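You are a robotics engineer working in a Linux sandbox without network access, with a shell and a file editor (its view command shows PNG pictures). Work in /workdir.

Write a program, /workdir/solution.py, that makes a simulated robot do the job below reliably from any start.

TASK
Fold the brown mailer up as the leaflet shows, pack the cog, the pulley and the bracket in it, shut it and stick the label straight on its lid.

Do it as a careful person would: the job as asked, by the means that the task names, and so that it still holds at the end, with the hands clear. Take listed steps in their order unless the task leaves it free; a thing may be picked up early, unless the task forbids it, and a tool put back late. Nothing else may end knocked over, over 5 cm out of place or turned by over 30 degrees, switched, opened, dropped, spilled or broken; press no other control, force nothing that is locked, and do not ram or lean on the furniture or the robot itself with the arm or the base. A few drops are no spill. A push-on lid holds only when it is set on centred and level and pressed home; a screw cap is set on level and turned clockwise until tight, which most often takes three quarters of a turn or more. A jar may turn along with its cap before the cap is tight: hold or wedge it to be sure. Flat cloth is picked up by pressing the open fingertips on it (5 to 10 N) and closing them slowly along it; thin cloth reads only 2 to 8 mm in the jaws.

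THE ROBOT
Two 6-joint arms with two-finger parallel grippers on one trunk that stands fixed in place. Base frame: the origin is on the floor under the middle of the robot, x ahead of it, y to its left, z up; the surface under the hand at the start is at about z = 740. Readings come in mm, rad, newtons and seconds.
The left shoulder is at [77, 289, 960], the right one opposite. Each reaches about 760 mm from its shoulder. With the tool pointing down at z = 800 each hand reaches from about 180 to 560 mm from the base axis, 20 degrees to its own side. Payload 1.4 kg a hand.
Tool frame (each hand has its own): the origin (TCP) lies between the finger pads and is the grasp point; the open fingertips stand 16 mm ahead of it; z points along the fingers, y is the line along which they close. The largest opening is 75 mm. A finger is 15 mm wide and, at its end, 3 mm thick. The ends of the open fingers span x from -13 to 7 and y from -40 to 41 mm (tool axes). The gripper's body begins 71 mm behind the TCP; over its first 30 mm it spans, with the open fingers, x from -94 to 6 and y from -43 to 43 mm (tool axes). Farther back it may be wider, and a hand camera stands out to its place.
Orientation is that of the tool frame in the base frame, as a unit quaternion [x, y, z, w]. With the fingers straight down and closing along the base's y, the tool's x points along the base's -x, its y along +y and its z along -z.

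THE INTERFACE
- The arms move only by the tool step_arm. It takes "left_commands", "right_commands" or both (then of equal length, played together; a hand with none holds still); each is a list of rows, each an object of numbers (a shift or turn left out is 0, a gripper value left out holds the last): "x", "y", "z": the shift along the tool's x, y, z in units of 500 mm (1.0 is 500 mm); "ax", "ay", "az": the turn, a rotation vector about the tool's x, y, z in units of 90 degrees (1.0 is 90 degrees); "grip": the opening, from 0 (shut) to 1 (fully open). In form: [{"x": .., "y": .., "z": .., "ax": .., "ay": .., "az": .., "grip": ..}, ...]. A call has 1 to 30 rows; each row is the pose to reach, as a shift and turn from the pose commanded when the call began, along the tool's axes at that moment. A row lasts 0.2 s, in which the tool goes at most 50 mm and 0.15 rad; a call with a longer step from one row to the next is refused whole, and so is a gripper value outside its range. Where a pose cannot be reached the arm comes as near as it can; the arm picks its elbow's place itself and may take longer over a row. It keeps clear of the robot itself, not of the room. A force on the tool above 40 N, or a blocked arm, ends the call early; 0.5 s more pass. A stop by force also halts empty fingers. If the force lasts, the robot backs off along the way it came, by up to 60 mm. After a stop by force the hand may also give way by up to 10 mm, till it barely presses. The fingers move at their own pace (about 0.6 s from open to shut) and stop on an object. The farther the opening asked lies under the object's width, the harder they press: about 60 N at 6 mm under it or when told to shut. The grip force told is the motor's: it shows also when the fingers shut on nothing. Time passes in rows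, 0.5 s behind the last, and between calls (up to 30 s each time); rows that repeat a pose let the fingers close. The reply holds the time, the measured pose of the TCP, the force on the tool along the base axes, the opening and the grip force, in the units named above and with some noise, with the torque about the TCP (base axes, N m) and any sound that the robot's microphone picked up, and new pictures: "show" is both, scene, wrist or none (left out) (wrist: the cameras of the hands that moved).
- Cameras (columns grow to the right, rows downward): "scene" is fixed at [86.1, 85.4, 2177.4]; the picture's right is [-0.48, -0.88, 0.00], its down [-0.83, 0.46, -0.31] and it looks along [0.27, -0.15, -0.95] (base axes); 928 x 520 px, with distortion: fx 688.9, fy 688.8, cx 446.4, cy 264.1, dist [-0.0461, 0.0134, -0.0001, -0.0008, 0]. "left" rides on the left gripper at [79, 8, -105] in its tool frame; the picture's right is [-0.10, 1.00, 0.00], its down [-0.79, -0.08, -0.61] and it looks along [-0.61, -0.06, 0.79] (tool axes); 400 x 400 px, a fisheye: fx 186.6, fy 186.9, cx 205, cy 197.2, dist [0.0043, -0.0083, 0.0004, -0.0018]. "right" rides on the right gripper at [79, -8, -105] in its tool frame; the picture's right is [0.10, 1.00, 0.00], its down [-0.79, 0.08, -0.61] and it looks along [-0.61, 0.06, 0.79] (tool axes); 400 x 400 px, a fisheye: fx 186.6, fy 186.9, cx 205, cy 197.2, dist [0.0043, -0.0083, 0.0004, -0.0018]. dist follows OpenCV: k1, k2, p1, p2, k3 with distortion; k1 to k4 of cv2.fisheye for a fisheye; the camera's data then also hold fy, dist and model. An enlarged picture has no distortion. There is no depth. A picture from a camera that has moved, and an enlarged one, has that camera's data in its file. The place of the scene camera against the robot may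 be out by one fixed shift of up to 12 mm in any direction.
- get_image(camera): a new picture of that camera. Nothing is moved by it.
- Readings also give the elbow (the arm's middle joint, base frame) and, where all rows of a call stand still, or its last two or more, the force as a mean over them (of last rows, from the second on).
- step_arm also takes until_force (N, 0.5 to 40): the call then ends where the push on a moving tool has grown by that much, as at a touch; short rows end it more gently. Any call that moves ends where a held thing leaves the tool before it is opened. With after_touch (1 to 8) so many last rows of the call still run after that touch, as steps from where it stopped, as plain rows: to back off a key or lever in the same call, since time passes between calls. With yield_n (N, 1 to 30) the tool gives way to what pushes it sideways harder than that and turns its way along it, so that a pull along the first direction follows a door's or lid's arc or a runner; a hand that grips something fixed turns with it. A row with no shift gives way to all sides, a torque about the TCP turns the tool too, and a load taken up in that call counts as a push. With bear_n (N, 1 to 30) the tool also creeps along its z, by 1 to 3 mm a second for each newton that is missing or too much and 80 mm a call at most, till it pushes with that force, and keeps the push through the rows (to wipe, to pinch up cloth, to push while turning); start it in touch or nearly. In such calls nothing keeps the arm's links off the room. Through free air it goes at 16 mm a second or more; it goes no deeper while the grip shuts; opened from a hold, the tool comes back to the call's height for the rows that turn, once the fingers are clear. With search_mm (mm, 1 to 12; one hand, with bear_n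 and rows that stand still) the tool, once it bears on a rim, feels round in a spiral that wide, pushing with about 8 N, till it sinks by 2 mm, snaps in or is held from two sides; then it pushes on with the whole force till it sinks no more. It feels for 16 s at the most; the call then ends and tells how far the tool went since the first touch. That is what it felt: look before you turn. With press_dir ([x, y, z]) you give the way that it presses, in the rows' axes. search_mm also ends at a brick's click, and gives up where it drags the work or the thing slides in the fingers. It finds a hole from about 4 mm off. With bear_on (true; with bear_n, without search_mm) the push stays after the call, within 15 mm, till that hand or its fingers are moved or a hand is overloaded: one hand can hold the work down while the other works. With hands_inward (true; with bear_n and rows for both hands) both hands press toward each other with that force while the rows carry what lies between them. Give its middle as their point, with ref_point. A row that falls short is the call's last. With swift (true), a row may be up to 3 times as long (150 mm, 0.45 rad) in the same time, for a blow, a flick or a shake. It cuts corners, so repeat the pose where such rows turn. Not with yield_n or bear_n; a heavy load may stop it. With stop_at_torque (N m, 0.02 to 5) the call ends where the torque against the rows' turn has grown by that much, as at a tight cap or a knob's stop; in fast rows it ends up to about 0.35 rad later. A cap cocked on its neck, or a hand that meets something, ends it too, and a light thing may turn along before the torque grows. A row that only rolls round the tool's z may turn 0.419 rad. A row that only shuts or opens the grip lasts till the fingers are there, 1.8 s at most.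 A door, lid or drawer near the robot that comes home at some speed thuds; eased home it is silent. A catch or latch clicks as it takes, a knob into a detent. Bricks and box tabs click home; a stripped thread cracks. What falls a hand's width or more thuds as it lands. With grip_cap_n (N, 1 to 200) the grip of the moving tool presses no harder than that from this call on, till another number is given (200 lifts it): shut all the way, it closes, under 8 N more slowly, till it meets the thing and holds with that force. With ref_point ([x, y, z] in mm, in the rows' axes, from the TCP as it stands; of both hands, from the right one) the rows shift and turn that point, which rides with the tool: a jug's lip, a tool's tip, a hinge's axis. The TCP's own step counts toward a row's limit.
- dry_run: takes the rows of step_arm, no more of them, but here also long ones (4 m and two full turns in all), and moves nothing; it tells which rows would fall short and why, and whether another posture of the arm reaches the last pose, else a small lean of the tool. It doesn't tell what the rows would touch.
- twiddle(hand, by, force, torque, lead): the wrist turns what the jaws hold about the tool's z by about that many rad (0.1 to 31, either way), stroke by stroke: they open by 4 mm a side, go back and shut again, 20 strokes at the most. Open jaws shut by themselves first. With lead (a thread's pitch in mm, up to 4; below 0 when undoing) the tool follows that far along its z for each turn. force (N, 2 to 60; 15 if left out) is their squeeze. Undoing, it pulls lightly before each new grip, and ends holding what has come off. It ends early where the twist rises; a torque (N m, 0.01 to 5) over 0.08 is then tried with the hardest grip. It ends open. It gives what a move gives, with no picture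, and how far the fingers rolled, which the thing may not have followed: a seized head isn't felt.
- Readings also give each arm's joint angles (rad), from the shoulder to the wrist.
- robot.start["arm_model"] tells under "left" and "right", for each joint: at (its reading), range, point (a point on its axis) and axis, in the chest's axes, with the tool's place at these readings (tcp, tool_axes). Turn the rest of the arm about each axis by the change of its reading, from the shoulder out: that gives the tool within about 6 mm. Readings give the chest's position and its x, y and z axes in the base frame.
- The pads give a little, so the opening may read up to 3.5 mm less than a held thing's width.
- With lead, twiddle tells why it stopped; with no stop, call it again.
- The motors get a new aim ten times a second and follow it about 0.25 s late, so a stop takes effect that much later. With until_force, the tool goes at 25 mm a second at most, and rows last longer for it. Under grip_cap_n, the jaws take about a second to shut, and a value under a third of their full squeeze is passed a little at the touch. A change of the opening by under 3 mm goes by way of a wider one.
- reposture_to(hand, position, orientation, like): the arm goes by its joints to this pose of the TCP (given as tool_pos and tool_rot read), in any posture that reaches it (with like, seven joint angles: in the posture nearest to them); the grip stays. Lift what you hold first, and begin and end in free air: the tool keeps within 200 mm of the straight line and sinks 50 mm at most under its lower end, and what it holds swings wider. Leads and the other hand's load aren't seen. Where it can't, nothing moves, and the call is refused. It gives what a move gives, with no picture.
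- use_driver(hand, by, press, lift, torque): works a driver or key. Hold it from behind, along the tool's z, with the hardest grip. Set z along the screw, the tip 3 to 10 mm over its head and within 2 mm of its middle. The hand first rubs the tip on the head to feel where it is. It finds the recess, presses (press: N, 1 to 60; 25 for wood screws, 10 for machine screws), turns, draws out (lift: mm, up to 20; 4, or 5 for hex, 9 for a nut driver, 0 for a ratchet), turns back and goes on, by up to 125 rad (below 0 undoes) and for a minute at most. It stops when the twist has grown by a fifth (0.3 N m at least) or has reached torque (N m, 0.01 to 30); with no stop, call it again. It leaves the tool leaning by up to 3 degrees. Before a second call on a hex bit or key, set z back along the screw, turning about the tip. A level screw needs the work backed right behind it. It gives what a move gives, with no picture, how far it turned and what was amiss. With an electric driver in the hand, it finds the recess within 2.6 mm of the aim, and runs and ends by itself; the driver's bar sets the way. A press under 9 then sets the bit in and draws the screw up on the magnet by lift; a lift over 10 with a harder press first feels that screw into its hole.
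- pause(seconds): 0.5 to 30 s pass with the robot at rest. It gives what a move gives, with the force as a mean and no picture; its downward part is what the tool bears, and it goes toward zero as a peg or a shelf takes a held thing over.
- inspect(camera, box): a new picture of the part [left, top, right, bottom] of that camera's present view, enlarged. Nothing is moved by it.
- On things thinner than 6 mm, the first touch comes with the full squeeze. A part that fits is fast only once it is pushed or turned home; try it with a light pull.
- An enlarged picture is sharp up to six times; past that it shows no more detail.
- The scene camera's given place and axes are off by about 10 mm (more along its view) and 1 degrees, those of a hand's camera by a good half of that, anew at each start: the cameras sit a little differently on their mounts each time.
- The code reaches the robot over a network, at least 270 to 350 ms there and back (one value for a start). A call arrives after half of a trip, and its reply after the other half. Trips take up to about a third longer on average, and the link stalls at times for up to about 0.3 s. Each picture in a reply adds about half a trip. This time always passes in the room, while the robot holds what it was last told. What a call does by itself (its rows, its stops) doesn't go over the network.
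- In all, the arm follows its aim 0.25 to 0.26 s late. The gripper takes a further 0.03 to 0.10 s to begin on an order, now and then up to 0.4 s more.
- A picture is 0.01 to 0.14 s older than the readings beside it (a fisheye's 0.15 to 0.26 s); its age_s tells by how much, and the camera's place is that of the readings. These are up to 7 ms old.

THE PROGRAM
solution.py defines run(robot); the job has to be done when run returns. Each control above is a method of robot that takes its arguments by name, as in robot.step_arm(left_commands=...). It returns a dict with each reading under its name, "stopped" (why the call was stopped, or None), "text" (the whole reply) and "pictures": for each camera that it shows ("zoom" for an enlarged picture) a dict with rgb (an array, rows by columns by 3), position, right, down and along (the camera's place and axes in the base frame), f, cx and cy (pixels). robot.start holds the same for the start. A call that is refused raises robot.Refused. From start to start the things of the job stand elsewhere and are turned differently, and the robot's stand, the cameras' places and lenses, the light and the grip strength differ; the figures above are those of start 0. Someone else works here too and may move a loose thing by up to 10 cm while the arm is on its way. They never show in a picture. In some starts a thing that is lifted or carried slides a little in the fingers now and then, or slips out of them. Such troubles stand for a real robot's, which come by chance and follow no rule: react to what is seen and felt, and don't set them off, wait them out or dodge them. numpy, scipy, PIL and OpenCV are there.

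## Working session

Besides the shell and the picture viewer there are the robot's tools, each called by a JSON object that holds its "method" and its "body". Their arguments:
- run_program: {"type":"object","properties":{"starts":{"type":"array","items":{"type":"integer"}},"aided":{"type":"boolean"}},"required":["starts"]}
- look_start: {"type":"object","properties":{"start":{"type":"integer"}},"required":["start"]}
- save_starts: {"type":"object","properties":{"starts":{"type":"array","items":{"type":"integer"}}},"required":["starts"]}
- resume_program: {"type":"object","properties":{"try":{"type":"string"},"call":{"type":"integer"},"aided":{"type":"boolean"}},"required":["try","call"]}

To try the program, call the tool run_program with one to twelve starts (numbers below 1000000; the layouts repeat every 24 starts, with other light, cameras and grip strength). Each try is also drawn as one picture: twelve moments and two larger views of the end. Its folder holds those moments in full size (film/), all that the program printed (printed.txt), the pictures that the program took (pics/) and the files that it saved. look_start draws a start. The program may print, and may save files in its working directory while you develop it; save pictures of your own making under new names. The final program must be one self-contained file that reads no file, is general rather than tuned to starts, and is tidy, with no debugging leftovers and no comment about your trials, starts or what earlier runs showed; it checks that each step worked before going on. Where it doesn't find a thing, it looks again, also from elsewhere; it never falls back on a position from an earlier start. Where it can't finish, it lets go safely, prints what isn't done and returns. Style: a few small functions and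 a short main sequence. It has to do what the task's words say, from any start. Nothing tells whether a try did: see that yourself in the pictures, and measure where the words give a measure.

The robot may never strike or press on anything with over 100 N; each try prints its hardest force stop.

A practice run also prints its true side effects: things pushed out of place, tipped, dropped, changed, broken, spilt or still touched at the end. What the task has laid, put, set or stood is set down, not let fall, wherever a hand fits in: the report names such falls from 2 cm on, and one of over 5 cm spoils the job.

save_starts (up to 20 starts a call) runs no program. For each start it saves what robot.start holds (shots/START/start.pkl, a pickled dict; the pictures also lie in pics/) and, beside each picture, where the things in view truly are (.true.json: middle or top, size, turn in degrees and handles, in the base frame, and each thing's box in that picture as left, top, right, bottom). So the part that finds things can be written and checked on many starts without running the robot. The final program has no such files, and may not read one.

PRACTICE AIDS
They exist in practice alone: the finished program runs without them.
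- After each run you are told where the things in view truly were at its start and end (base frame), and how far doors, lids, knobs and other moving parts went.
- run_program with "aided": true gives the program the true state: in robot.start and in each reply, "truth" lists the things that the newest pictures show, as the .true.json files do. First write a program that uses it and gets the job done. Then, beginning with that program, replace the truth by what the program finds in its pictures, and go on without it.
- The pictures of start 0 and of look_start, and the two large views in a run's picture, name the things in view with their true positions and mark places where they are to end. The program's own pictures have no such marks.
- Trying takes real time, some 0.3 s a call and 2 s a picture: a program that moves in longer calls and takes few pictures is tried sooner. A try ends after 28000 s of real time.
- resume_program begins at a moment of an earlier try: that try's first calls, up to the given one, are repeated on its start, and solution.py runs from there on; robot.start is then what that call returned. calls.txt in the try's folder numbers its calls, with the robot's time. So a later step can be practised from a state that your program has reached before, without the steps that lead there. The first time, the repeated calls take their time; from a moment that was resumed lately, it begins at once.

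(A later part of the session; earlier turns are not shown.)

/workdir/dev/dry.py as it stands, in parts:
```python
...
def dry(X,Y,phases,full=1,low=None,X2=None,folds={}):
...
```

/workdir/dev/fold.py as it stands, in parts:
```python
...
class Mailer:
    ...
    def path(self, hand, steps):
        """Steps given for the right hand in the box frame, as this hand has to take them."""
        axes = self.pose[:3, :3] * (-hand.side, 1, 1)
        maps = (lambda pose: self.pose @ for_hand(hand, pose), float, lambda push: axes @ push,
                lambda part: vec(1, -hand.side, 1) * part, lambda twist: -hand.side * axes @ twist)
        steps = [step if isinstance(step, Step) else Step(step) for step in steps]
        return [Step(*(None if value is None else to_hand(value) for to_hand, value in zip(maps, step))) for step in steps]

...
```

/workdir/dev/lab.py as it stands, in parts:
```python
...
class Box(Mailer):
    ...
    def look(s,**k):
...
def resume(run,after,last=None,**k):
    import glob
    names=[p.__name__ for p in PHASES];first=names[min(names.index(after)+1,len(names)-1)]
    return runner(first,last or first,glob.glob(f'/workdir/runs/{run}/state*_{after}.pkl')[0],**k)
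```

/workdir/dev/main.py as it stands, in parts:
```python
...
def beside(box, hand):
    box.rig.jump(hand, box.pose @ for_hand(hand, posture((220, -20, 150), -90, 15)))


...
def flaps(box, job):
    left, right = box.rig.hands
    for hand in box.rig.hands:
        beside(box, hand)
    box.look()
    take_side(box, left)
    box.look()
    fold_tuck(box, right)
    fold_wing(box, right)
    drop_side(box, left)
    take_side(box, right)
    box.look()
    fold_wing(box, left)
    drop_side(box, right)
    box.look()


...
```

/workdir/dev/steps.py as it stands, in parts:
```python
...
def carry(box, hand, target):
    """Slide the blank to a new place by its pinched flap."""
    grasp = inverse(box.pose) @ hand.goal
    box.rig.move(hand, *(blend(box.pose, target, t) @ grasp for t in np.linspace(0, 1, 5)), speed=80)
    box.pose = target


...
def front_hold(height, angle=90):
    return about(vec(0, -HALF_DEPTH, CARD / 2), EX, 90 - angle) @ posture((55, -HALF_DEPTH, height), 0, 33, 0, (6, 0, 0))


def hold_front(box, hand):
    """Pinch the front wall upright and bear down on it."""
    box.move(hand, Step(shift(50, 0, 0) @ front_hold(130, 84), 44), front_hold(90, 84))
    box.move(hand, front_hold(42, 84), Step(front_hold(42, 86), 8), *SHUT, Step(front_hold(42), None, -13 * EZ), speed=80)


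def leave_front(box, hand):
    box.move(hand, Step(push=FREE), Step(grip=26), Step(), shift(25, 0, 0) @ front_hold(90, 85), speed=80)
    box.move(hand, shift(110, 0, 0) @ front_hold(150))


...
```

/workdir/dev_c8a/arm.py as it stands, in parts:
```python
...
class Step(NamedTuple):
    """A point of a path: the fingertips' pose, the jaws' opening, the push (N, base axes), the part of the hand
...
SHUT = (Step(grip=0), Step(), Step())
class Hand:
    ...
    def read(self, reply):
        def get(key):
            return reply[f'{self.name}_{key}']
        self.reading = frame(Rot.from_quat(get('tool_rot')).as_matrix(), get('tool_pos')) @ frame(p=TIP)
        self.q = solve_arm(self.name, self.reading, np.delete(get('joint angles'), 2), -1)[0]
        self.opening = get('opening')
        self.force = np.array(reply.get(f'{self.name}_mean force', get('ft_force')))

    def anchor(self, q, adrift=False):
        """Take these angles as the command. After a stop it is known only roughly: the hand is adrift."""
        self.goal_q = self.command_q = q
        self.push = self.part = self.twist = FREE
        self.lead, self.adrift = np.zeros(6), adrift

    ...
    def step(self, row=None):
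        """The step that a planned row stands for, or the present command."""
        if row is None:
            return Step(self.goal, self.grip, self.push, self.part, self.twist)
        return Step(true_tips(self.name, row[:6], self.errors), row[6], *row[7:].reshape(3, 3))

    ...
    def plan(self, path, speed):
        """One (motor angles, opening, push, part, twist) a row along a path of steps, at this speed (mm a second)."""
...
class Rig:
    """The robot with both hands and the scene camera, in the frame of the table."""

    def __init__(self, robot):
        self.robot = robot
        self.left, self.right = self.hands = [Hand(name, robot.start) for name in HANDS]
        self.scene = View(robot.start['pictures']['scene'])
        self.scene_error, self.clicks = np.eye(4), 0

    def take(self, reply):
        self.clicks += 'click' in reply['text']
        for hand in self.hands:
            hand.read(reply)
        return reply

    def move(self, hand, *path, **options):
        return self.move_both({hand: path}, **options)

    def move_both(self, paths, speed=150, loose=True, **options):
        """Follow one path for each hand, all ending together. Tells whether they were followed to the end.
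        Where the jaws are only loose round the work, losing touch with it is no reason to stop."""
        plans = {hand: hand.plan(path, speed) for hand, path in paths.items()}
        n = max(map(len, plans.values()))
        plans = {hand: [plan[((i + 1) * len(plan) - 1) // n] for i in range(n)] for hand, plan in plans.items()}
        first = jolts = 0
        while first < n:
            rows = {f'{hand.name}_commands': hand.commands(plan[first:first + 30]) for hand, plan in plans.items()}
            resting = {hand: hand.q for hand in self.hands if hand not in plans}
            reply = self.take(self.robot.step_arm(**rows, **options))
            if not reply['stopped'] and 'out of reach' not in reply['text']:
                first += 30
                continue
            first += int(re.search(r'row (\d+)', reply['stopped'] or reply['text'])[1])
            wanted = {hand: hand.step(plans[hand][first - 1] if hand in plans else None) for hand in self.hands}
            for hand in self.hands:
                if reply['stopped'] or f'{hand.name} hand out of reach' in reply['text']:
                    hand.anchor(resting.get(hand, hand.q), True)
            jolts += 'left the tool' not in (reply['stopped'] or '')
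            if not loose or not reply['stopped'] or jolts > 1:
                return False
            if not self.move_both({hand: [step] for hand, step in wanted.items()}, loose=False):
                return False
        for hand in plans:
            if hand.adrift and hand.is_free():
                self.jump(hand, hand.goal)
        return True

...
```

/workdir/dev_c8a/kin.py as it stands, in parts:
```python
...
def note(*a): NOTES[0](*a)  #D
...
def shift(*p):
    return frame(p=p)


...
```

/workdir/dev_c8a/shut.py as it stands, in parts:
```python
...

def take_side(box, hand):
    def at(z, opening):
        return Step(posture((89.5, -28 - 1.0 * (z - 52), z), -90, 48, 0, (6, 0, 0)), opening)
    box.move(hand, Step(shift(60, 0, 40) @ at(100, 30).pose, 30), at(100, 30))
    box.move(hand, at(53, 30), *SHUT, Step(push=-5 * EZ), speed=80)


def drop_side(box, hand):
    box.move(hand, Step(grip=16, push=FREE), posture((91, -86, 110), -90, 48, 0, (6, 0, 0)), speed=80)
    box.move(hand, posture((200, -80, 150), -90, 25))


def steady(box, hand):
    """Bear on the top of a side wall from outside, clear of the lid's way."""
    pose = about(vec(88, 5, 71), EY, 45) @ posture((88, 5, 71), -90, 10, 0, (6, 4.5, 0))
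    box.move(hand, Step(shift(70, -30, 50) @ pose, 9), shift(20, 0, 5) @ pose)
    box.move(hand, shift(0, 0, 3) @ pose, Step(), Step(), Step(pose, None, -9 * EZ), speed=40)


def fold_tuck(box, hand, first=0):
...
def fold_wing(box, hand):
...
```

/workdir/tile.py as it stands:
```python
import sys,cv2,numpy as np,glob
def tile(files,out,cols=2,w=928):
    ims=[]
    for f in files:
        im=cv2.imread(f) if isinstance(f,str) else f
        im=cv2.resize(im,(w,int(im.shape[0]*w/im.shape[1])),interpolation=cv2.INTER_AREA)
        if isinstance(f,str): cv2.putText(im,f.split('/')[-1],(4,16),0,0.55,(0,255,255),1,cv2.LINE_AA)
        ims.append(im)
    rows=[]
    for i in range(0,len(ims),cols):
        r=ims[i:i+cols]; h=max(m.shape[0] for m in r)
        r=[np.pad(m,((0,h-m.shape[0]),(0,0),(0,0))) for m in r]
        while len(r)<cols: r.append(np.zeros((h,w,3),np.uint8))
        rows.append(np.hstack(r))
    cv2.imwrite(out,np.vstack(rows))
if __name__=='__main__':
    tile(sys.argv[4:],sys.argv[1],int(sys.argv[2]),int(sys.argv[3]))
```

```bash
cd /workdir/dev; cat parts.py dbg.py shape.py dry.py; cat ../t32.py ../last.sh ../mont.sh
```

```text
from fold import *

# ---------------------------------------------------------------- the parts
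def circle(radius, centre=(0, 0)):
    return np.array([arc((*centre, 0), radius, a, EX, EY)[:2] for a in range(0, 360, 12)])


class Part(NamedTuple):
    """Its outline, its colour (the logarithms of red to green and of green to blue) and its place along the box."""
    outline: np.ndarray
    colour: tuple
    place: float


PARTS = {
    'cog': Part(circle(20.5), (0.7, -1.1), -51),
    'bracket': Part(vec((-22, -16), (22, -16), (22, -9), (0, -9), (-15, 6), (-15, 16), (-22, 16)), (-1.3, 0.12), 51),
    'pulley': Part(circle(18.5), (0.4, 2.2), 0),
}
PARTS_AREA = table_pose(490, 230)
PAD = (-2, 0, -3)       # where the fingers hold a part (fingertip frame)
PACKING_PITCH = 40
HULL = np.array([(x, y * w, z) for z, back, w in ((0, -6, 38), (-20, -22, 43), (-50, -48, 55), (-75, -94, 62))
                 for x in (6, back) for y in (-1, 1)] + [(97, y, z) for y in (-20, 20) for z in (-116, -140)], float)


def spot_part(view, name, near, radius, least=0.5, swing=180):
    """The pose of a part that the view shows within radius of a pose, or None."""
    part, chart = PARTS[name], Chart(view, near @ shift(0, 0, 8), radius, max(1.0, radius / 200))
    chroma = view.chroma()
    along = chroma @ unit(part.colour)
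    coloured = (along > 0.52 * np.linalg.norm(part.colour)) & (along > 0.96 * np.linalg.norm(chroma, axis=-1))
    score = chart.of(np.where(coloured, 1.0, -0.3 * (view.rgb.max(-1) > 70)))
    faces = [raised(part.outline, z) for z in range(0, 17, 4)]
    pose, mean = chart.match(score, faces, near, range(-swing, swing + 1, 4) if name == 'bracket' else [0])
    spot_part.mean = mean  #D
    return pose if mean > least else None


def find_part(rig, name, overview):
    """Look closely at where a part shows from above or, if it does not, search for it with the hands' cameras."""
    pose = spot_part(overview, name, PARTS_AREA, 380, 0.08)
    if pose is not None:
        pose = spot_part(rig.scene_view(apply(pose, raised(circle(70)))), name, pose, 60)
    for hand, x, y in ((rig.left, 330, 420), (rig.left, 480, 300), (rig.left, 330, 220), (rig.right, 400, -300)):
        if pose is None:
            rig.jump(hand, posture((x, y, TABLE + 260), 180, 10))
            rig.wait()
            pose = spot_part(rig.hand_view(hand), name, table_pose(x + 100, y), 260)
            park(rig, hand)
    if pose is None:
        raise Failed(f'the {name} is nowhere to be seen')
    note('found', name, pose, spot_part.mean)  #D
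    return pose


def find_parts(rig, names):
    overview = rig.scene_view(apply(PARTS_AREA, raised(circle(390))))
    return {name: find_part(rig, name, overview) for name in names}


def grasps(name, pitches):
    """Ways to take a part: the fingertips' pose in its frame, and its width there."""
    if name == 'bracket':
        ways = [((0, -11), heading, 44) for heading in (-90, 90)]
        ways += [(point, along + back + askew, 7) for point, along in (((14, -12.5), 0), ((-18.5, 12), 90))
                 for back in (0, 180) for askew in (-40, -20, 0, 20, 40) if len(pitches) > 1]
    else:
        ways = [((0, 0), heading, np.ptp(PARTS[name].outline) + 2) for heading in range(0, 360, 15)]
    return [(posture((*point, 9), heading, pitch, 0, PAD), width) for point, heading, width in ways for pitch in pitches]


def ease(hand, pose, others):
    """How freely the hand takes this pose at the table between other parts: 1 with ease, under 0 not at all."""
    hull = apply(pose, HULL)
    gaps = [np.maximum(hull[:, 0] - 162, hull[:, 2] - 860).min()]
    gaps += [np.maximum(np.linalg.norm(hull[:, :2] - T[:2, 3], axis=1) - 26, hull[:, 2] - TABLE - 18).min() for T in others]
    return min(1.0, min(gaps) / 20, solve_arm(hand.name, pose)[1] / 0.25) if min(gaps) > -25 else -9.0


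def best_grasp(hand, name, pose, others, pitches):
    """The easiest way to take the part: its ease, the fingertips' pose in the part's frame, and the width there."""
    homeward = unit(vec(60, 300 * hand.side, TABLE) - pose[:3, 3])
    def rated(grasp, width):
        T = pose @ grasp
        askew = (0.5 * abs(grasp[0, 1] * grasp[1, 1]) + 0.2 * (grasp[1, 3] > 0)) * (name == 'bracket')
        return ease(hand, T, others) + 0.1 * (np.cross(EZ, T[:3, 1]) @ homeward - 1) - 0.1 * abs(T[2, 2] + 0.8) - askew, grasp, width
    ways = [way for way in grasps(name, pitches) if (pose @ way[0])[:3, 0] @ homeward > -0.4]
    return max((rated(*way) for way in ways), key=lambda way: way[0])


def pick(rig, hand, name, places, pitches):
    """Take a part, with a last look from close by. Gives the fingertips' pose in its frame, or None if it is not held."""
    others = [pose for other, pose in places.items() if other != name]
    _, grasp, width = best_grasp(hand, name, places[name], others, pitches)
    rig.move(hand, Step(grip=min(OPEN, width + 28)))
    rig.jump(hand, shift(0, 0, 110) @ places[name] @ grasp)
    rig.wait()
    seen = spot_part(rig.hand_view(hand), name, places[name], 70, swing=12)
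    note('close look', name, None if seen is None else ((inverse(places[name]) @ seen)[:2, 3], yaw_of(inverse(places[name]) @ seen)), spot_part.mean)  #D
    if seen is not None and np.linalg.norm(seen[:3, 3] - places[name][:3, 3]) < 20:
        rig.move(hand, shift(0, 0, 25) @ seen @ grasp, shift(0, 0, 8) @ seen @ grasp, seen @ grasp, Step(), *SHUT, Step(), speed=100)
        note('grasped', hand.opening, width)  #D
        if max(1.5, width - 7) < hand.opening < max(20, width + 5) and rig.move(hand, shift(0, 0, 35) @ seen @ grasp, speed=70, loose=False):
            return grasp
        rig.move(hand, Step(grip=min(OPEN, width + 28)), Step())
    rise(rig, hand)
    return None


def rise(rig, hand):
    rig.move(hand, Step(push=FREE), shift(0, 0, max(0, TABLE + 130 - hand.goal[2, 3])) @ hand.goal)
    park(rig, hand)


def is_ready(hand, name, places, table):
    """Whether the part lies out of the mailer's way, and so that it can be taken for packing."""
    others = [pose for other, pose in places.items() if other != name]
    return table.is_aside(places[name], 34) and best_grasp(hand, name, places[name], others, [PACKING_PITCH])[0] > 0.4


def put_aside(rig, hand, name, places, table):
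    """Move a part to the nearest place where it is ready for packing."""
    others = [pose for other, pose in places.items() if other != name]
    grasp = pick(rig, hand, name, places, (-10, 5, 20, 30, PACKING_PITCH, 47))
    if grasp is None:
        return
    def laid(x, y):
        heading = np.degrees(np.arctan2(300 * hand.side - y, 60 - x))
        return table_pose(x, y, heading - yaw_of(grasp))
    def cost(pose):
        crowding = sum(max(0, 85 - np.linalg.norm(pose[:3, 3] - other[:3, 3])) for other in others)
        fit = min(ease(hand, pose @ grasp, others), best_grasp(hand, name, pose, others, [PACKING_PITCH])[0])
        return np.linalg.norm(pose[:3, 3] - places[name][:3, 3]) / 600 + crowding / 20 - 2 * fit
    spots = [laid(x, y) for x in range(380, 641, 40) for y in range(340, 561, 35) if table.is_aside(table_pose(x, y), 46)]
    if name == 'bracket' and grasp[0, 3] > 7:
        spots = [spot @ planar(0, 0, yaw) for spot in spots for yaw in (-65, 65)]
    first, last = places[name], min(spots, key=cost, default=places[name])
    swing = yaw_of(last @ grasp) % 360 - yaw_of(first @ grasp) % 360
    way = [shift(*t * (last[:3, 3] - first[:3, 3]) + 35 * EZ) @ first @ planar(0, 0, t * swing) @ grasp for t in (0.33, 0.67, 1)]
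    note('aside', name, first[:2, 3], last[:2, 3], swing)  #D
    if rig.move(hand, *way, speed=120, loose=False):
        rig.move(hand, last @ grasp, Step(push=-1.5 * EZ), speed=60, loose=False)
    rig.move(hand, Step(grip=min(OPEN, hand.opening + 20), push=FREE), Step(), Step())
    rise(rig, hand)


def make_ready(rig, names, table, only=None):
    """Bring the parts (or only one of them) out of the mailer's way and within easy reach. Gives their poses."""
    for _ in range(4 * len(names)):
        places = find_parts(rig, names)
        waiting = [name for name in names if only in (None, name) and not is_ready(rig.left, name, places, table)]
        if not waiting:
            return places
        put_aside(rig, rig.left, max(waiting, key=lambda name: places[name][1, 3]), places, table)
    raise Failed('the parts cannot be brought out of the way')


def lay_in(box, hand, x):
    """Set the held part down on the floor of the box."""
    bank, opening = 18 * np.sign(x), hand.opening + 9
    pose = posture((x, 10 if x else 14, 12 + 0.35 * abs(bank)), -90, PACKING_PITCH if x else 38, bank, PAD)
    way = [shift(*p) @ pose for p in ((170, -50, 110), (0, -45, 110), (-0.25 * x, -15, 70), (-0.12 * x, -3, 28))]
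    if box.rig.move(hand, shift(0, 0, 50) @ hand.goal, *box.path(hand, way[:2]), speed=120, loose=False):
        box.move(hand, *way[2:], pose, Step(push=-2 * EZ), speed=70, loose=False)
        box.move(hand, Step(grip=opening, push=FREE), Step(), Step(), *way[:0:-1], speed=70)
        box.move(hand, way[0])
    rise(box.rig, hand)


def is_packed(box, name):
    """Whether the part shows inside the box, from above or else to the left hand's camera."""
    rig, floor = box.rig, box.pose @ shift(0, 0, CARD)
    def shows(view):
        pose = spot_part(view, name, floor, 100)
        note('packed?', name, None if pose is None else (inverse(floor) @ pose)[:2, 3], spot_part.mean)  #D
        return pose is not None and np.all(np.abs((inverse(floor) @ pose)[:2, 3]) < (80, 45))
    if shows(rig.scene_view(apply(floor, raised(circle(120))))):
        return True
    box.expect(check=0)
    rig.jump(rig.left, box.pose @ posture((-150, -40, 160), -110, -10))
    rig.move(rig.left, Step(box.pose @ posture((0, 10, 110), -130, -10), OPEN), Step(), Step())
    view = rig.hand_view(rig.left)
    rig.move(rig.left, box.pose @ posture((-200, -40, 160), -110, -10))
    park(rig, rig.left)
    return shows(view)


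def pack(box, table):
    rig, names = box.rig, list(PARTS)
    for _ in range(5 * len(PARTS)):
        box.look()
        places = make_ready(rig, names, table, names[0])
        if pick(rig, rig.left, names[0], places, [PACKING_PITCH]) is not None:
            lay_in(box, rig.left, PARTS[names[0]].place)
            box.look()
            names = names[is_packed(box, names[0]):]
        if not names:
            return
    raise Failed(f'the {names[0]} does not get into the box')
from cam import *
import json,pickle,os,sys
np.set_printoptions(precision=2,suppress=True,linewidth=200)
NAMES={'front wall':'front','back wall':'back','lid':'lid','tuck flap':'tuck'}
for s in HANDS: NAMES.update({f'{s} front ear':f'{s} front ear',f'{s} back ear':f'{s} back ear',f'{s} outer wall':f'{s} outer',f'{s} wall top':f'{s} top',f'{s} inner wall':f'{s} inner',f'{s} lid wing':f'{s} wing'})
PIV={'front':(0,-51.5),'back':(0,51.5),'lid':(0,119.5),'tuck':(0,219.3)}
for sg,s in ((-1,'left'),(1,'right')): PIV.update({f'{s} front ear':(sg*89.9,-86.3),f'{s} back ear':(sg*89.9,86.3),f'{s} outer':(sg*93.2,0),f'{s} top':(sg*161.3,0),f'{s} inner':(sg*168.1,0),f'{s} wing':(sg*82.1,167.7)})
def true_folds(truth):
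    return {NAMES[t['name'][13:]]:t['now'] for t in truth if 'now' in t and t['name'].startswith('brown')}
def true_box(truth,flat=True):
    m=[t for t in truth if t['name']=='brown mailer'][0]
    A=[(0,0)];B=[m['centre'][:2]]
    for t in truth:
        if 'pivot' in t and t['name'].startswith('brown'):
            n=NAMES[t['name'][13:]]
            if flat or PANELS[n][0]=='floor': A.append(PIV[n]);B.append(t['pivot'][:2])
    A=np.pad(np.array(A,float),((0,0),(0,1)));B=np.array(B)
    f=lambda x:frame(turn(EZ,x[2]),(x[0],x[1],TABLE))
    r=least_squares(lambda x:np.r_[(apply(f(x),A)[:,:2]-B).ravel(),x[2]-m['yaw']],[*m['centre'][:2],m['yaw']])
    return f(r.x)
def xyyaw(B): return np.r_[B[:2,3],np.degrees(np.arctan2(B[1,0],B[0,0]))]
def draw_box(view,box,folds={},s=2,im=None,col=(0,255,255)):
    if im is None: im=cv2.resize(view.rgb[...,::-1].astype(np.uint8),None,fx=s,fy=s,interpolation=cv2.INTER_CUBIC)
    F=panel_frames(folds)
    for n,p in PANELS.items():
        o=p[3]; pts=np.vstack([a+np.linspace(0,1,8)[:,None]*(b-a) for a,b in zip(o,np.roll(o,-1,0))])
        px=view.project(apply(box@F[n],np.c_[pts,np.full(len(pts),CARD/2)]))
        cv2.polylines(im,[np.int32(((px+.5)*s-.5)*16)],True,col,1,cv2.LINE_AA,4)
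    return im

class Spy:
    """wraps the robot: counts calls, logs"""
    def __init__(s,robot,n0=0):
        s._r=robot; s.start=robot.start; s.Refused=robot.Refused; s.n=n0; s.last=robot.start; s.truth=robot.start.get('truth',[])
        s.folds={};s.told={}
        s.f=open('log.txt','a'); s.full=open('full.txt','a')
    def __getattr__(s,name):
        def call(**kw):
            r=getattr(s._r,name)(**kw); s.n+=1; s.last=r
            if 'truth' in r: s.truth=r['truth'];s.folds.update(true_folds(s.truth))
            s.full.write(f'#{s.n} {name} '+str({k:(len(v) if 'commands' in k else v) for k,v in kw.items()})+'\n'+r['text']+'\n'+s.state()+'\n'); s.full.flush()
            if r.get('stopped'):
                s.log('STOP',r['stopped'].split(';')[0][11:].replace(' (the readings are from after the stop)',''));s.stops=s.__dict__.get('stops',0)+('left the tool' not in r['stopped'])
                assert s.stops<5,'too many stops'
            for l in r['text'].split('\n'):
                if 'sound' in l or 'heard' in l or 'click' in l or 'leant' in l or 'out of reach' in l: s.log(l.replace('out of reach, approached as far as the arm can','OOR'))
            return r
        return call
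    def state(s):
        m=[t for t in s.truth if t['name']=='brown mailer']
        ab=lambda k:''.join(w[0] for w in k.split()).upper() if ' ' in k else k
        return (f"box{[int(x) for x in m[0]['centre']]} {m[0]['yaw']:.0f} t{m[0]['tilt']:.0f} " if m else '')+' '.join(f'{ab(k)}={v:.0f}' for k,v in sorted(true_folds(s.truth).items()) if abs(v)>.5)
    def changes(s):
        m=[t for t in s.truth if t['name']=='brown mailer']
        ab=lambda k:''.join(w[0] for w in k.split()).upper() if ' ' in k else k
        now={ab(k):v for k,v in s.folds.items()}
        if m: now.update(X=m[0]['centre'][0],Y=m[0]['centre'][1],Z=m[0]['centre'][2]-741,yaw=m[0]['yaw'],tilt=m[0]['tilt'])
        ch={k:v for k,v in now.items() if abs(v-s.told.get(k,0))>1.2};s.told.update(ch)
        return ' '.join(f'{k}={v:.0f}' for k,v in sorted(ch.items()))
    def log(s,*a):
        print(f'#{s.n}',*a,file=s.f,flush=True)
from dbg import *
from scipy.spatial import ConvexHull, cKDTree
def boxpts(x,y,z): return np.array([(a,b,c) for a in x for b in y for c in z],float)
def cyl(a,b,r,n=12):
    a,b=vec(*a),vec(*b);M=aim(b-a,(.3,.5,.81))
    ring=np.array([M@(r*np.cos(t),r*np.sin(t),0) for t in np.arange(n)*2*np.pi/n]);return np.vstack([a+ring,b+ring])
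SEC=[(0,-6,2.8),(-20,-22,7.5),(-50,-48,19),(-63,-92,26),(-75,-92,26)]
def links(hand,q):
    s=SIDE[hand];y=300*s
    joints = (((60, y, 919), -s * EZ), ((80, y, 960), EY), ((80, y, 1224), EY),((325, y, 1284), EY), ((325, y, 1210), s * EX), ((325, y, 1175), s * EZ))
    T=np.eye(4);o=[]
    for (p,a),an in zip(joints,np.degrees(q-Q_REST)):
        T=T@about(vec(*p),a,an);o.append(T@frame(p=(0,y,0)))
    return o
class Cv:
    def __init__(s,pts,step=8):
        h=ConvexHull(pts);s.v=pts;s.tri=h.simplices;s.n=h.equations[:,:3];s.eq=np.unique(h.equations.round(5),axis=0)
        P=[]
        for t in pts[h.simplices]:
            n=int(max(np.linalg.norm(t-np.roll(t,1,0),axis=1))/step)+1
            P+=[(i*t[0]+j*t[1]+(n-i-j)*t[2])/n for i in range(n+1) for j in range(n+1-i)]
        P=np.array(P);_,i=np.unique(np.round(P/(step*.7)),axis=0,return_index=True);s.p=np.vstack([P[i],pts])
FING={sg:[Cv(np.vstack([boxpts((a[1],6),(0,sg*a[2]),(a[0],)),boxpts((b[1],6),(0,sg*b[2]),(b[0],))]),4 if a[0]==0 else 7) for a,b in zip(SEC,SEC[1:])] for sg in (-1,1)}
TOOL={'body':Cv(boxpts((-94,6),(-45,45),(-95,-75))),'motor':Cv(cyl((-44,0,-95),(-44,0,-212),29))}
CAM={h:{'cam':Cv(boxpts((73,97),(8*SIDE[h]-11,8*SIDE[h]+11),(-140,-116))),'stalk':Cv(cyl((-15,0,-130),(80,8*SIDE[h],-130),5,4))} for h in HANDS}
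ARM={'j5':(3,Cv(cyl((345,0,1210),(400,0,1210),30))),'l4':(3,Cv(np.vstack([cyl((325,-32,1284),(325,32,1284),30),boxpts((365,390),(-25,25),(1235,))]))),
     'fore':(2,Cv(np.vstack([cyl((120,0,1284),(300,0,1284),28)]),14)),'elbow':(2,Cv(np.vstack([cyl((80,-45,1224),(80,45,1224),35),cyl((125,-35,1280),(125,35,1280),30)]),14)),'upper':(1,Cv(cyl((80,0,960),(80,0,1224),35),20))}
def parts(hand,q,grip,T=None):
    Ls=links(hand,q);T0=chain(hand,q)[2];T=T0 if T is None else T;C=T@inverse(T0)
    o=[(f'f{"+" if sg>0 else "-"}{i}',c,T@frame(p=(0,sg*grip/2,0))) for sg in FING for i,c in enumerate(FING[sg])]
    o+=[(n,c,T) for n,c in {**TOOL,**CAM[hand]}.items()]
    return o+[(n,c,C@Ls[i]) for n,(i,c) in ARM.items()]
def cloud(ps): return np.vstack([apply(T,c.p) for n,c,T in ps]),np.concatenate([[n]*len(c.p) for n,c,T in ps])
def arm_gap(a,b):
    A,na=cloud(a);B,nb=cloud(b);d,i=cKDTree(A).query(B,distance_upper_bound=80);k=d.argmin()
    return (d[k],na[i[k]],nb[k]) if d[k]<80 else (80,'','')
def poly_dist(P,poly):
    a=poly;d=np.roll(poly,-1,0)-a;w=P[:,None]-a;t=np.clip((w*d).sum(2)/np.maximum((d*d).sum(1),1e-9),0,1)
    dist=np.linalg.norm(w-t[...,None]*d,axis=2).min(1)
    cr=((a[:,1]>P[:,None,1])!=(a[:,1]+d[:,1]>P[:,None,1]))&(w[...,0]<d[:,0]*w[...,1]/np.where(d[:,1]==0,1e-9,d[:,1]))
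    return np.where(cr.sum(1)%2==1,0,dist)
def panel_gaps(ps,B,folds,touch=()):
    A,n=cloud([p for p in ps if p[0] not in('upper','elbow')]);A=apply(inverse(B),A);Fr=panel_frames(folds);out=[]
    tip=np.isin(n,('f+0','f-0'));fing=np.char.startswith(n,'f+')|np.char.startswith(n,'f-')
    for k,p in PANELS.items():
        Q=apply(inverse(Fr[k]),A);Q[:,2]-=CARD/2;lo,hi=p[3].min(0)-30,p[3].max(0)+30
        m=(np.abs(Q[:,2])<30)&np.all((Q[:,:2]>lo)&(Q[:,:2]<hi),1)
        if k in touch: m&=~tip
        if k+'!' in touch: m&=~fing
        if abs(Fr[k][2,2]-1)<1e-3 and abs(Fr[k][2,3])<1: continue
        if not m.any(): continue
        d=np.hypot(poly_dist(Q[m,:2],p[3]),Q[m,2])-CARD/2+(8 if k in touch else 0);i=d.argmin();out.append((d[i],f'{n[m][i]}~{k}'))
    return out
from exp import *
from main import *
import main,inspect
class DryRig(Dry):
    def move_both(self,paths,speed=150,**o):
        fr=[f for f in inspect.stack() if 'dry.py' not in f.filename and 'arm.py' not in f.filename and f.function not in ('move','move_both','press','release')][0]
        self.clicks+=1
        key=f'{fr.function}:{fr.lineno}'
        plans={h:h.plan(p,max(speed,200)) for h,p in paths.items()};n=max(map(len,plans.values()))
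        g=(99,);b=(99,);t=(99,);c=(99,);m=9;off=0;lean=0
        for i in range(n):
            for h,p in plans.items(): h.advance(p[((i+1)*len(p)-1)//n]);h.q=h.goal_q;h.opening=h.grip;m=min(m,(h.command_q-Q_LOW).min(),(Q_HIGH-h.command_q).min())
            off=max(off,*(max(offset(h)[0],offset(h)[1]*345) for h in plans))
            if (i%3 or not self.full) and i<n-1: continue
            ps=[parts(h.name,h.q,h.grip) for h in self.hands];pc=[parts(h.name,h.command_q,h.grip) for h in self.hands]
            if self.low is not None: self.low+=[(key,apply(inverse(self.box.pose),cloud(p)[0])) for p in ps]
            g=min(g,*both_gaps(ps,pc));b=min(b,*map(body_gap,pc));t=min(t,*[table_gap(parts(h.name,h.q,h.grip,h.goal)) for h in self.hands])
            if self.full>1 and self.box.folds.get('check',1): c=min(c,self.box.card_gap(paths))
        w=[f'{k} {v[0]:.0f} {" ".join(v[1:])}' for k,v,l in (('arms',g,5),('body',b,3),('table',t,0),('card',c,3)) if v[0]<l]+([f'margin {m:.2f}'] if m<.028 else [])+([f'offset {off:.0f}'] if off>125 else [])
        if w: self.out.append(key+' '+', '.join(w))
        return True
class DryBox(Mailer):
    card_gap=LabBox.card_gap
    def expect(s,**k): s.folds.update({a.replace('_',' '):v for a,v in k.items()})
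    def look(s,**k): s.expect(**k)
    def peek(s,*a,c=0,part=0,**k): s.expect(**k)
    def fine(s,a): pass
def dry(X,Y,phases,full=1,low=None,X2=None,folds={}):
    rig,_,_=restore(DrySpy(),'/workdir/runs/026_start14/state419.pkl');rig.__class__=DryRig
    for h in rig.hands: h.errors=h.errors*0;park(rig,h)
    rig.out=[];rig.full=full;rig.low=low
    box=rig.box=DryBox(rig,table_pose(X,Y,-90));box.folds.update(folds)
    class T: upright=table_pose(X2 or X,Y,-90)
    try:
        for p in phases: (getattr(main,p) if isinstance(p,str) else p)(box,{'table':T})
    except Exception: rig.out.append(traceback.format_exc()[-300:])
    return rig.out
import sys; sys.path.insert(0,'/workdir/dev')
from dry import *
from multiprocessing import Pool
P=sys.argv[1].split()
def f(a): return dry(a[0],a[1],P,2,folds={'back':32,'front':26,'left top':12,'left inner':34,'right top':12,'right inner':32})
A=[(405,25),(420,100)]
for a,o in zip(A,Pool(2).map(f,A)): print(a,'; '.join(o))
#!/bin/bash
n=$(ls -d /workdir/runs/* | tail -1 | xargs basename | cut -d_ -f1)
for d in /workdir/runs/${n}_*; do echo "--- $(basename $d)"; cut -c1-${2:-400} $d/log.txt | sed 's/ *$//' | tail -${1:-200} | tr '\n' ';' | sed 's/;#/; /g'; echo; done
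#!/bin/bash
# montage of last run's pictures: cols width indices...
d=$(ls -d /workdir/runs/* | tail -1); c=$1; w=$2; shift; shift
F=($(ls $d/pics/*.png | sort -V)); o=()
if [ $# -eq 0 ]; then o=("${F[@]}"); else for i in "$@"; do o+=("${F[$i]}"); done; fi
python /workdir/tile.py /workdir/v/a.png $c $w "${o[@]}"
```

```bash
cd /workdir; cat > t38.py <<'E'
import sys; sys.path.insert(0,'/workdir/dev')
from dry import *
from multiprocessing import Pool
F={'back':89,'front':88,**{f'{s} {p}':90 for s in HANDS for p in SIDE_PANELS}}
def fl2(box,job):
    left, right = box.rig.hands
    for hand in box.rig.hands:
        beside(box, hand)
    hold_front(box, left)
    fold_tuck(box, right)
    fold_wing(box, right)
    leave_front(box, left)
    hold_front(box, right)
    fold_wing(box, left)
    leave_front(box, right)
def f(a): return dry(a[0],a[1],[a[2],'shutting'],2,folds=F)
A=[(405,25,'flaps'),(405,25,fl2),(390,100,fl2),(440,0,fl2)]
for a,o in zip(A,Pool(2).map(f,A)): print(a[:2],'; '.join(o))
E
time python t38.py; sed -n 1,114p dev/exp.py | grep -n "def " 
```

```text
(405, 25) fold_tuck:46 margin 0.03
(405, 25) fold_tuck:46 margin 0.03; hold_front:215 card 1 r:body~right wing; leave_front:219 card 1 r:body~right wing
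(390, 100) fold_tuck:46 margin 0.03; hold_front:215 card 1 r:body~right wing; leave_front:219 card 1 r:body~right wing
(440, 0) fold_tuck:46 margin 0.03; hold_front:215 card 1 r:body~right wing; leave_front:219 card 1 r:body~right wing
4:def restore(S,path):
12:def store(rig,B,G): pickle.dump((rig.hands,rig.scene,B,G),open(f'state{rig.robot.n}.pkl','wb'));rig.robot.log('stored')
13:def runner(go,n0):
14:    def run(robot):
19:def gap(rig):
21:def body_gap(ps):
23:def table_gap(ps):
25:def both_gaps(ps,pc):
28:def offset(h):
32:    def move_both(self,paths,speed=150,**o):
47:    def jump(self,h,T):
49:    def wait(self,s=0): pass
50:    def scene_view(self,p=None): pass
51:    def hand_view(self,h): pass
54:    def log(s,*a): pass
55:    def state(s): return ''
58:    def __init__(s,S,path):
61:    def P(s,p,z=-EZ,x=-EY,o=(0,0,0)): return s.B@frame(aim(z,x),p)@frame(p=-np.array(o,float))
62:    def F(s,*f): return s.B[:3,:3]@vec(*f)
63:    def rep(s,tag,h,o=(0,0,0)):
66:    def look(s,c=(0,0,0),r=130):
70:    def store(s):
74:    def __init__(s,S,path):
79:    def rep(s,tag,h,part=(0,0,0)):
82:    def look(s,c=(0,0,0),r=130,tag='look'):
86:    def store(s):
88:    def card_gap(s,hands):
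94:    def expect(s,**k):
96:    def peek(s,tag,hand=None,c=(0,0,0),part=(0,0,0),**k):
104:    def wrist(s,h,c,r=40):
108:    def all(s,tag='all'):
113:    def fine(s,side):
real	0m6.538s
user	0m12.024s
sys	0m0.178s
```

```bash
cd /workdir; python - <<'E'
import re
def sub(f,a,b):
    s=open(f).read();assert s.count(a)==1,(f,a,s.count(a));open(f,'w').write(s.replace(a,b))
sub('dev/arm.py','''            wanted = {hand: hand.step(plans[hand][first - 1] if hand in plans else None) for hand in self.hands}
            for hand in self.hands:
                if reply['stopped'] or f'{hand.name} hand out of reach' in reply['text']:
                    hand.anchor(resting.get(hand, hand.q), True)
            jolts += 'left the tool' not in (reply['stopped'] or '')
            if not loose or not reply['stopped'] or jolts > 1:
                return False
            if not self.move_both({hand: [step] for hand, step in wanted.items()}, loose=False):
                return False
''','''            holding = {hand: [hand.step()] for hand in resting}
            for hand in self.hands:
                if reply['stopped'] or f'{hand.name} hand out of reach' in reply['text']:
                    hand.anchor(resting.get(hand, hand.q), True)
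            while True:
                if not loose or self.jolts > jolts + 1 or first > n:
                    return False
                if self.move_both({**holding, **{hand: [hand.step(plan[first - 1])] for hand, plan in plans.items()}}, loose=False):
                    break
                first += 1
''')
sub('dev/arm.py',"first = jolts = 0","first, jolts = 0, self.jolts")
sub('dev/arm.py',"self.scene_error, self.clicks = np.eye(4), 0","self.scene_error, self.clicks, self.jolts = np.eye(4), 0, 0")
sub('dev/arm.py','''        self.clicks += 'click' in reply['text']
''','''        self.clicks += 'click' in reply['text']
        self.jolts += bool(reply['stopped']) and 'left the tool' not in reply['stopped']
''')
sub('dev/arm.py','''in the frame of the table."""
''','''in the frame of the table."""
    jolts = 0  #D
''')
sub('dev/steps.py','''def hold_front(box, hand):
    """Pinch the front wall upright and bear down on it."""
    box.move(hand, Step(shift(50, 0, 0) @ front_hold(130, 84), 44), front_hold(90, 84))
    box.move(hand, front_hold(42, 84), Step(front_hold(42, 86), 8), *SHUT, Step(front_hold(42), None, -13 * EZ), speed=80)
''','''def hold_front(box, hand, station=None, angle=90, force=13):
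    """Pinch the front wall upright, slide the box to a station if one is given, and bear down on it."""
    box.move(hand, Step(shift(50, 0, 0) @ front_hold(130, 82), 44), front_hold(90, 82))
    box.move(hand, front_hold(42, 84), Step(front_hold(42, min(angle, 86)), 8), *SHUT, speed=80)
    note('pinch', hand.opening)  #D
    if station is not None:
        carry(box, hand, station)
    box.move(hand, Step(front_hold(42, angle), None, -force * EZ), speed=80)
''')
s=open('dev/shut.py').read()
s=s[:s.index('def take_side')]+s[s.index('def steady'):]
open('dev/shut.py','w').write(s)
sub('dev/main.py','''    take_side(box, left)
    box.look()
    fold_tuck(box, right)
    fold_wing(box, right)
    drop_side(box, left)
    take_side(box, right)
    box.look()
    fold_wing(box, left)
    drop_side(box, right)
''','''    hold_front(box, left, job['table'].upright, 86, 7)
    box.look()
    fold_tuck(box, right)
    fold_wing(box, right)
    leave_front(box, left)
    hold_front(box, right, job['table'].upright, 84, 7)
    box.look()
    fold_wing(box, left)
    leave_front(box, right)
''')
sub('dev/steps.py',"shift(25, 0, 0) @ front_hold(90, 85), speed=80)\n    box.move(hand, shift(110, 0, 0) @ front_hold(150))","shift(25, 0, 0) @ front_hold(90, 84), speed=80)\n    box.move(hand, shift(110, 0, 0) @ front_hold(150, 84))")
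open('sub.py','w').write('''def sub(f,a,b):
    f='/workdir/dev/'+f+'.py';s=open(f).read();assert s.count(a)==1,(f,a,s.count(a));open(f,'w').write(s.replace(a,b))
def between(f,a,b,new):
    f='/workdir/dev/'+f+'.py';s=open(f).read();i=s.index(a);j=s.index(b,i+1) if b else len(s);open(f,'w').write(s[:i]+new+s[j:])
''')
E
sed -i "s/^A=.*/A=[(405,25,'flaps'),(420,100,'flaps')]/" t38.py; python t38.py
cat > solution.py <<'E'
import sys; sys.path.insert(0,'/workdir/dev')
from lab import *
run=resume('085_start3','packing',last='labelling',peek=('flaps','shutting'))
E
```

```text
pinch 0.0
pinch 0.0
pinch 0.0
pinch 0.0
(405, 25) fold_tuck:34 margin 0.03
(420, 100) 
```

{"method": "resume_program", "body": {"try": "085_start3", "call": 441, "aided": true}}

```text
start 3: the program ran to its end; ended at 1004 s after 97 calls; force stops 0; side effects: post label is still touched; post box lid is still touched; picture: runs/086_start3/film.png
truly, at the start (base frame, mm): brown mailer middle [515.0, 59.0, 741.0], turned 132.0 degrees; cog middle [479.0, 294.0, 748.0], turned 91.0 degrees; brown mailer inside top [512.0, 56.0, 743.0], turned 132.0 degrees; pulley middle [322.0, 489.0, 748.0], turned 100.0 degrees; bracket middle [592.0, 302.0, 748.0], turned 154.0 degrees; label middle [358.0, -309.0, 815.0], turned -75.0 degrees; brown mailer right lid wing middle [318.0, 24.0, 741.0], turned to 0.0 degrees (shut 90.0, open 0.0); brown mailer tuck flap middle [330.0, -109.0, 741.0], turned to -0.0 degrees (shut 90.0, open 0.0); brown mailer lid middle [390.0, -55.0, 741.0], turned to -0.0 degrees (shut 90.0, open 0.0); brown mailer right inner wall middle [380.0, 208.0, 741.0], turned to -0.0 degrees (shut 90.0, open 0.0); brown mailer right back ear middle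 [377.0, 86.0, 741.0], turned to 0.0 degrees (shut 90.0, open 0.0); brown mailer right wall top middle [404.0, 181.0, 741.0], turned to -0.0 degrees (shut 90.0, open 0.0); brown mailer back wall middle [452.0, 1.0, 741.0], turned to -0.0 degrees (shut 90.0, open 0.0); brown mailer right outer wall middle [429.0, 153.0, 741.0], turned to -0.0 degrees (shut 90.0, open 0.0); brown mailer left lid wing middle [462.0, -134.0, 741.0], turned to 0.0 degrees (shut 90.0, open 0.0); brown mailer right front ear middle [501.0, 199.0, 741.0], turned to -0.0 degrees (shut 90.0, open 0.0)
truly, at the end (base frame, mm): brown mailer middle [404.0, 155.0, 741.0], turned -88.0 degrees; cog middle [415.0, 100.0, 751.0], turned 85.0 degrees; brown mailer inside top [408.0, 155.0, 743.0], turned -88.0 degrees; pulley middle [416.0, 153.0, 751.0], turned 57.0 degrees; bracket middle [414.0, 212.0, 751.0], turned -76.0 degrees; label middle [415.0, 75.0, 857.0], turned -88.0 degrees; brown mailer right lid wing middle [412.0, 73.0, 821.0], turned to 89.4 degrees (shut 90.0, open 0.0); brown mailer right wall top middle [407.0, 65.0, 810.0], turned to 83.0 degrees (shut 90.0, open 0.0); brown mailer tuck flap middle [363.0, 154.0, 853.0], turned to 79.3 degrees (shut 90.0, open 0.0); brown mailer right front ear middle [374.0, 64.0, 777.0], turned to 89.4 degrees (shut 90.0, open 0.0); brown mailer right inner wall middle [407.0, 69.0, 777.0], turned to 96.4 degrees (shut 90.0, open 0.0); brown mailer right outer wall middle [407.0, 62.0, 776.0], turned to 89.6 degrees (shut 90.0, open 0.0); brown mailer lid middle [425.0, 156.0, 841.0], turned to 57.5 degrees (shut 90.0, open 0.0); brown mailer right back ear middle [440.0, 66.0, 777.0], turned to 89.4 degrees (shut 90.0, open 0.0); brown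 mailer front wall middle [348.0, 153.0, 775.0], turned to 82.7 degrees (shut 90.0, open 0.0); brown mailer back wall middle [459.0, 157.0, 775.0], turned to 83.0 degrees (shut 90.0, open 0.0)
truly, parts that move: brown mailer right lid wing turns from 90 (shut) to 0 (open) degrees: 0 at the start, -1.1 to 166.3 on the way, 89.4 at the end; brown mailer tuck flap turns from 90 (shut) to 0 (open) degrees: -0 at the start, -0 to 136.9 on the way, 79.3 at the end; brown mailer lid turns from 90 (shut) to 0 (open) degrees: -0 at the start, -2.7 to 77.8 on the way, 57.5 at the end; brown mailer right inner wall turns from 90 (shut) to 0 (open) degrees: -0 at the start, -0 to 96.4 on the way, 96.4 at the end; brown mailer right back ear turns from 90 (shut) to 0 (open) degrees: 0 at the start, 0 to 89.8 on the way, 89.4 at the end; brown mailer right wall top turns from 90 (shut) to 0 (open) degrees: -0 at the start, -0 to 84.5 on the way, 83 at the end; brown mailer back wall turns from 90 (shut) to 0 (open) degrees: -0 at the start, -0 to 91.1 on the way, 83 at the end; brown mailer right outer wall turns from 90 (shut) to 0 (open) degrees: -0 at the start, -0 to 90.2 on the way, 89.6 at the end
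```

```bash
cd /workdir; ./last.sh
```

```text
--- 086_start3
#444 flaps LT=92; 446 pinch 2.5; 449 flaps X=401 Y=102 front=88; 452  . tuck 40 18 180 | 39 17 177 | F -0 -1 5 | 2.0 back=85 lid=2 tuck=79; 454  . tuck 40 2 151 | 40 2 145 | F -2 -0 4 | 18.0 lid=10 tuck=105; 456  . tuck 40 4 140 | 41 5 133 | F -1 -1 5 | 26.5 tuck=117; 458 fold_tuck lid=2; 461  . wing 104 42 114 | 110 49 113 | F 1 0 -1 | 58.1 RW=58; 463  . wing 59 46 114 | 64 48 112 | F 3 -3 1 | 58.3 RW=122 tuck=62; 465  . wing 44 53 114 | 49 53 111 | F 3 -2 0 | 10.8 RW=166 X=403 Y=104 lid=-1 tuck=59 yaw=-89; 467 fold_wing RW=90 back=89; 471 pinch 2.5; 474 flaps front=86; 477  . wing 104 42 114 | 110 48 114 | F 1 -0 -0 | 57.4 LW=57 Z=2 front=87 tilt=2; 479  . wing 59 46 114 | 64 47 111 | F 2 -1 1 | 57.4 LW=124 lid=2; 481  . wing 44 53 114 | 51 54 111 | F 2 -2 0 | 11.3 LI=89 LT=91 LW=166 RI=96 RT=83 Y=102 front=85 lid=-1 tilt=0 tuck=54 yaw=-91; 483 fold_wing LW=90; 486 flaps Z=0; 486 == flaps 251s; 489 shutting; 492  . (0, -15, 60, 2, 12) 10 38 187 | 12 38 187 | F -1 1 2 | 59.2 lid=0 tuck=75; 494  . (0, 5, 60, 3, 12) 10 38 167 | 11 36 163 | F -0 -0 3 | 59.2 tuck=101; 496  . (0, 22, 54, 4, 8) 10 37 150 | 13 35 144 | F 1 -1 3 | 54.0 lid=4 tuck=121; 498  . (0, 28, 44, 3) 10 34 144 | 11 32 140 | F -1 0 2 | 44.3 lid=2 tuck=126; 500  . (20, 30, 41, 2, 0, 1.5) 10 7 134 | 11 12 133 | F -0 1 1 | 39.6 back=91 lid=14 tuck=128; 502  . (45, 32, 39, 1, 0, 2.5) 10 -15 112 | 11 -10 117 | F 0 1 3 | 38.3 lid=36 tuck=127; 504  . (66, 34, 38, 0, 0, 3) 10 -26 88 | 11 -29 81 | F -1 3 -0 | 36.7 lid=70 tuck=120; 505 STOP row 1 (left hand): the held thing left the tool; 508  . (76, 34, 38, 0, 0, 3.3) 10 -29 77 | 10 -33 76 | F 1 -1 8 | 38.3 lid=74 tuck=110 yaw=-89; 510  . (76, 14, 44, -1.5, 0, 2.5) 10 -51 80 | 6 -53 80 | F -0 2 2 | 43.4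 X=389 front=83 lid=71 tuck=102 yaw=-83; 512  . squeezed 20 -38 74 | 19 -21 90 | F 4 -6 12 | 20.5 LT=88 RFE=91 X=403 Y=97 lid=78 tuck=137 yaw=-89; 524 shutting RFE=89 X=400 back=83 lid=48 tuck=80 yaw=-86  0.63; 524 == shutting 367s; 526 label way 35 45 90 0.18; 530 close look ((1.6 -1.6) -0) 0.99; 535 in hand ((4.8 3.2) -0.5) 0.84; 538 lay_label X=404 Y=155 lid=58 yaw=-88  !tuck+14 !lid+38 !back+19 0.44; 538 FAIL main:131 labelling label:112 stick_label label:83 lay_label lab:23 look fold:145 look arm.Failed: the mailer is not to be seen as it should be;
```

```bash
cd /workdir; ls runs/086_start3/pics/*.png | sort -V | xargs -n1 basename | tr '\n' ' '; ./mont.sh 3 480 21 22 23 24 25 26
```

```text
502_zoom.png 505_zoom.png 510_zoom.png 514_zoom.png 516_zoom.png 518_zoom.png 520_zoom.png 523_zoom.png 525_zoom.png 527_zoom.png 529_zoom.png 537_zoom.png 540_zoom.png 542_zoom.png 544_zoom.png 546_zoom.png 549_zoom.png 552_zoom.png 555_zoom.png 557_zoom.png 559_zoom.png 561_zoom.png 563_zoom.png 566_zoom.png 568_zoom.png 572_zoom.png 574_zoom.png 576_zoom.png 586_zoom.png 587_zoom.png 588_zoom.png 589_zoom.png 590_zoom.png 594_right.png 600_zoom.png 601_zoom.png 602_zoom.png 603_zoom.png 
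```

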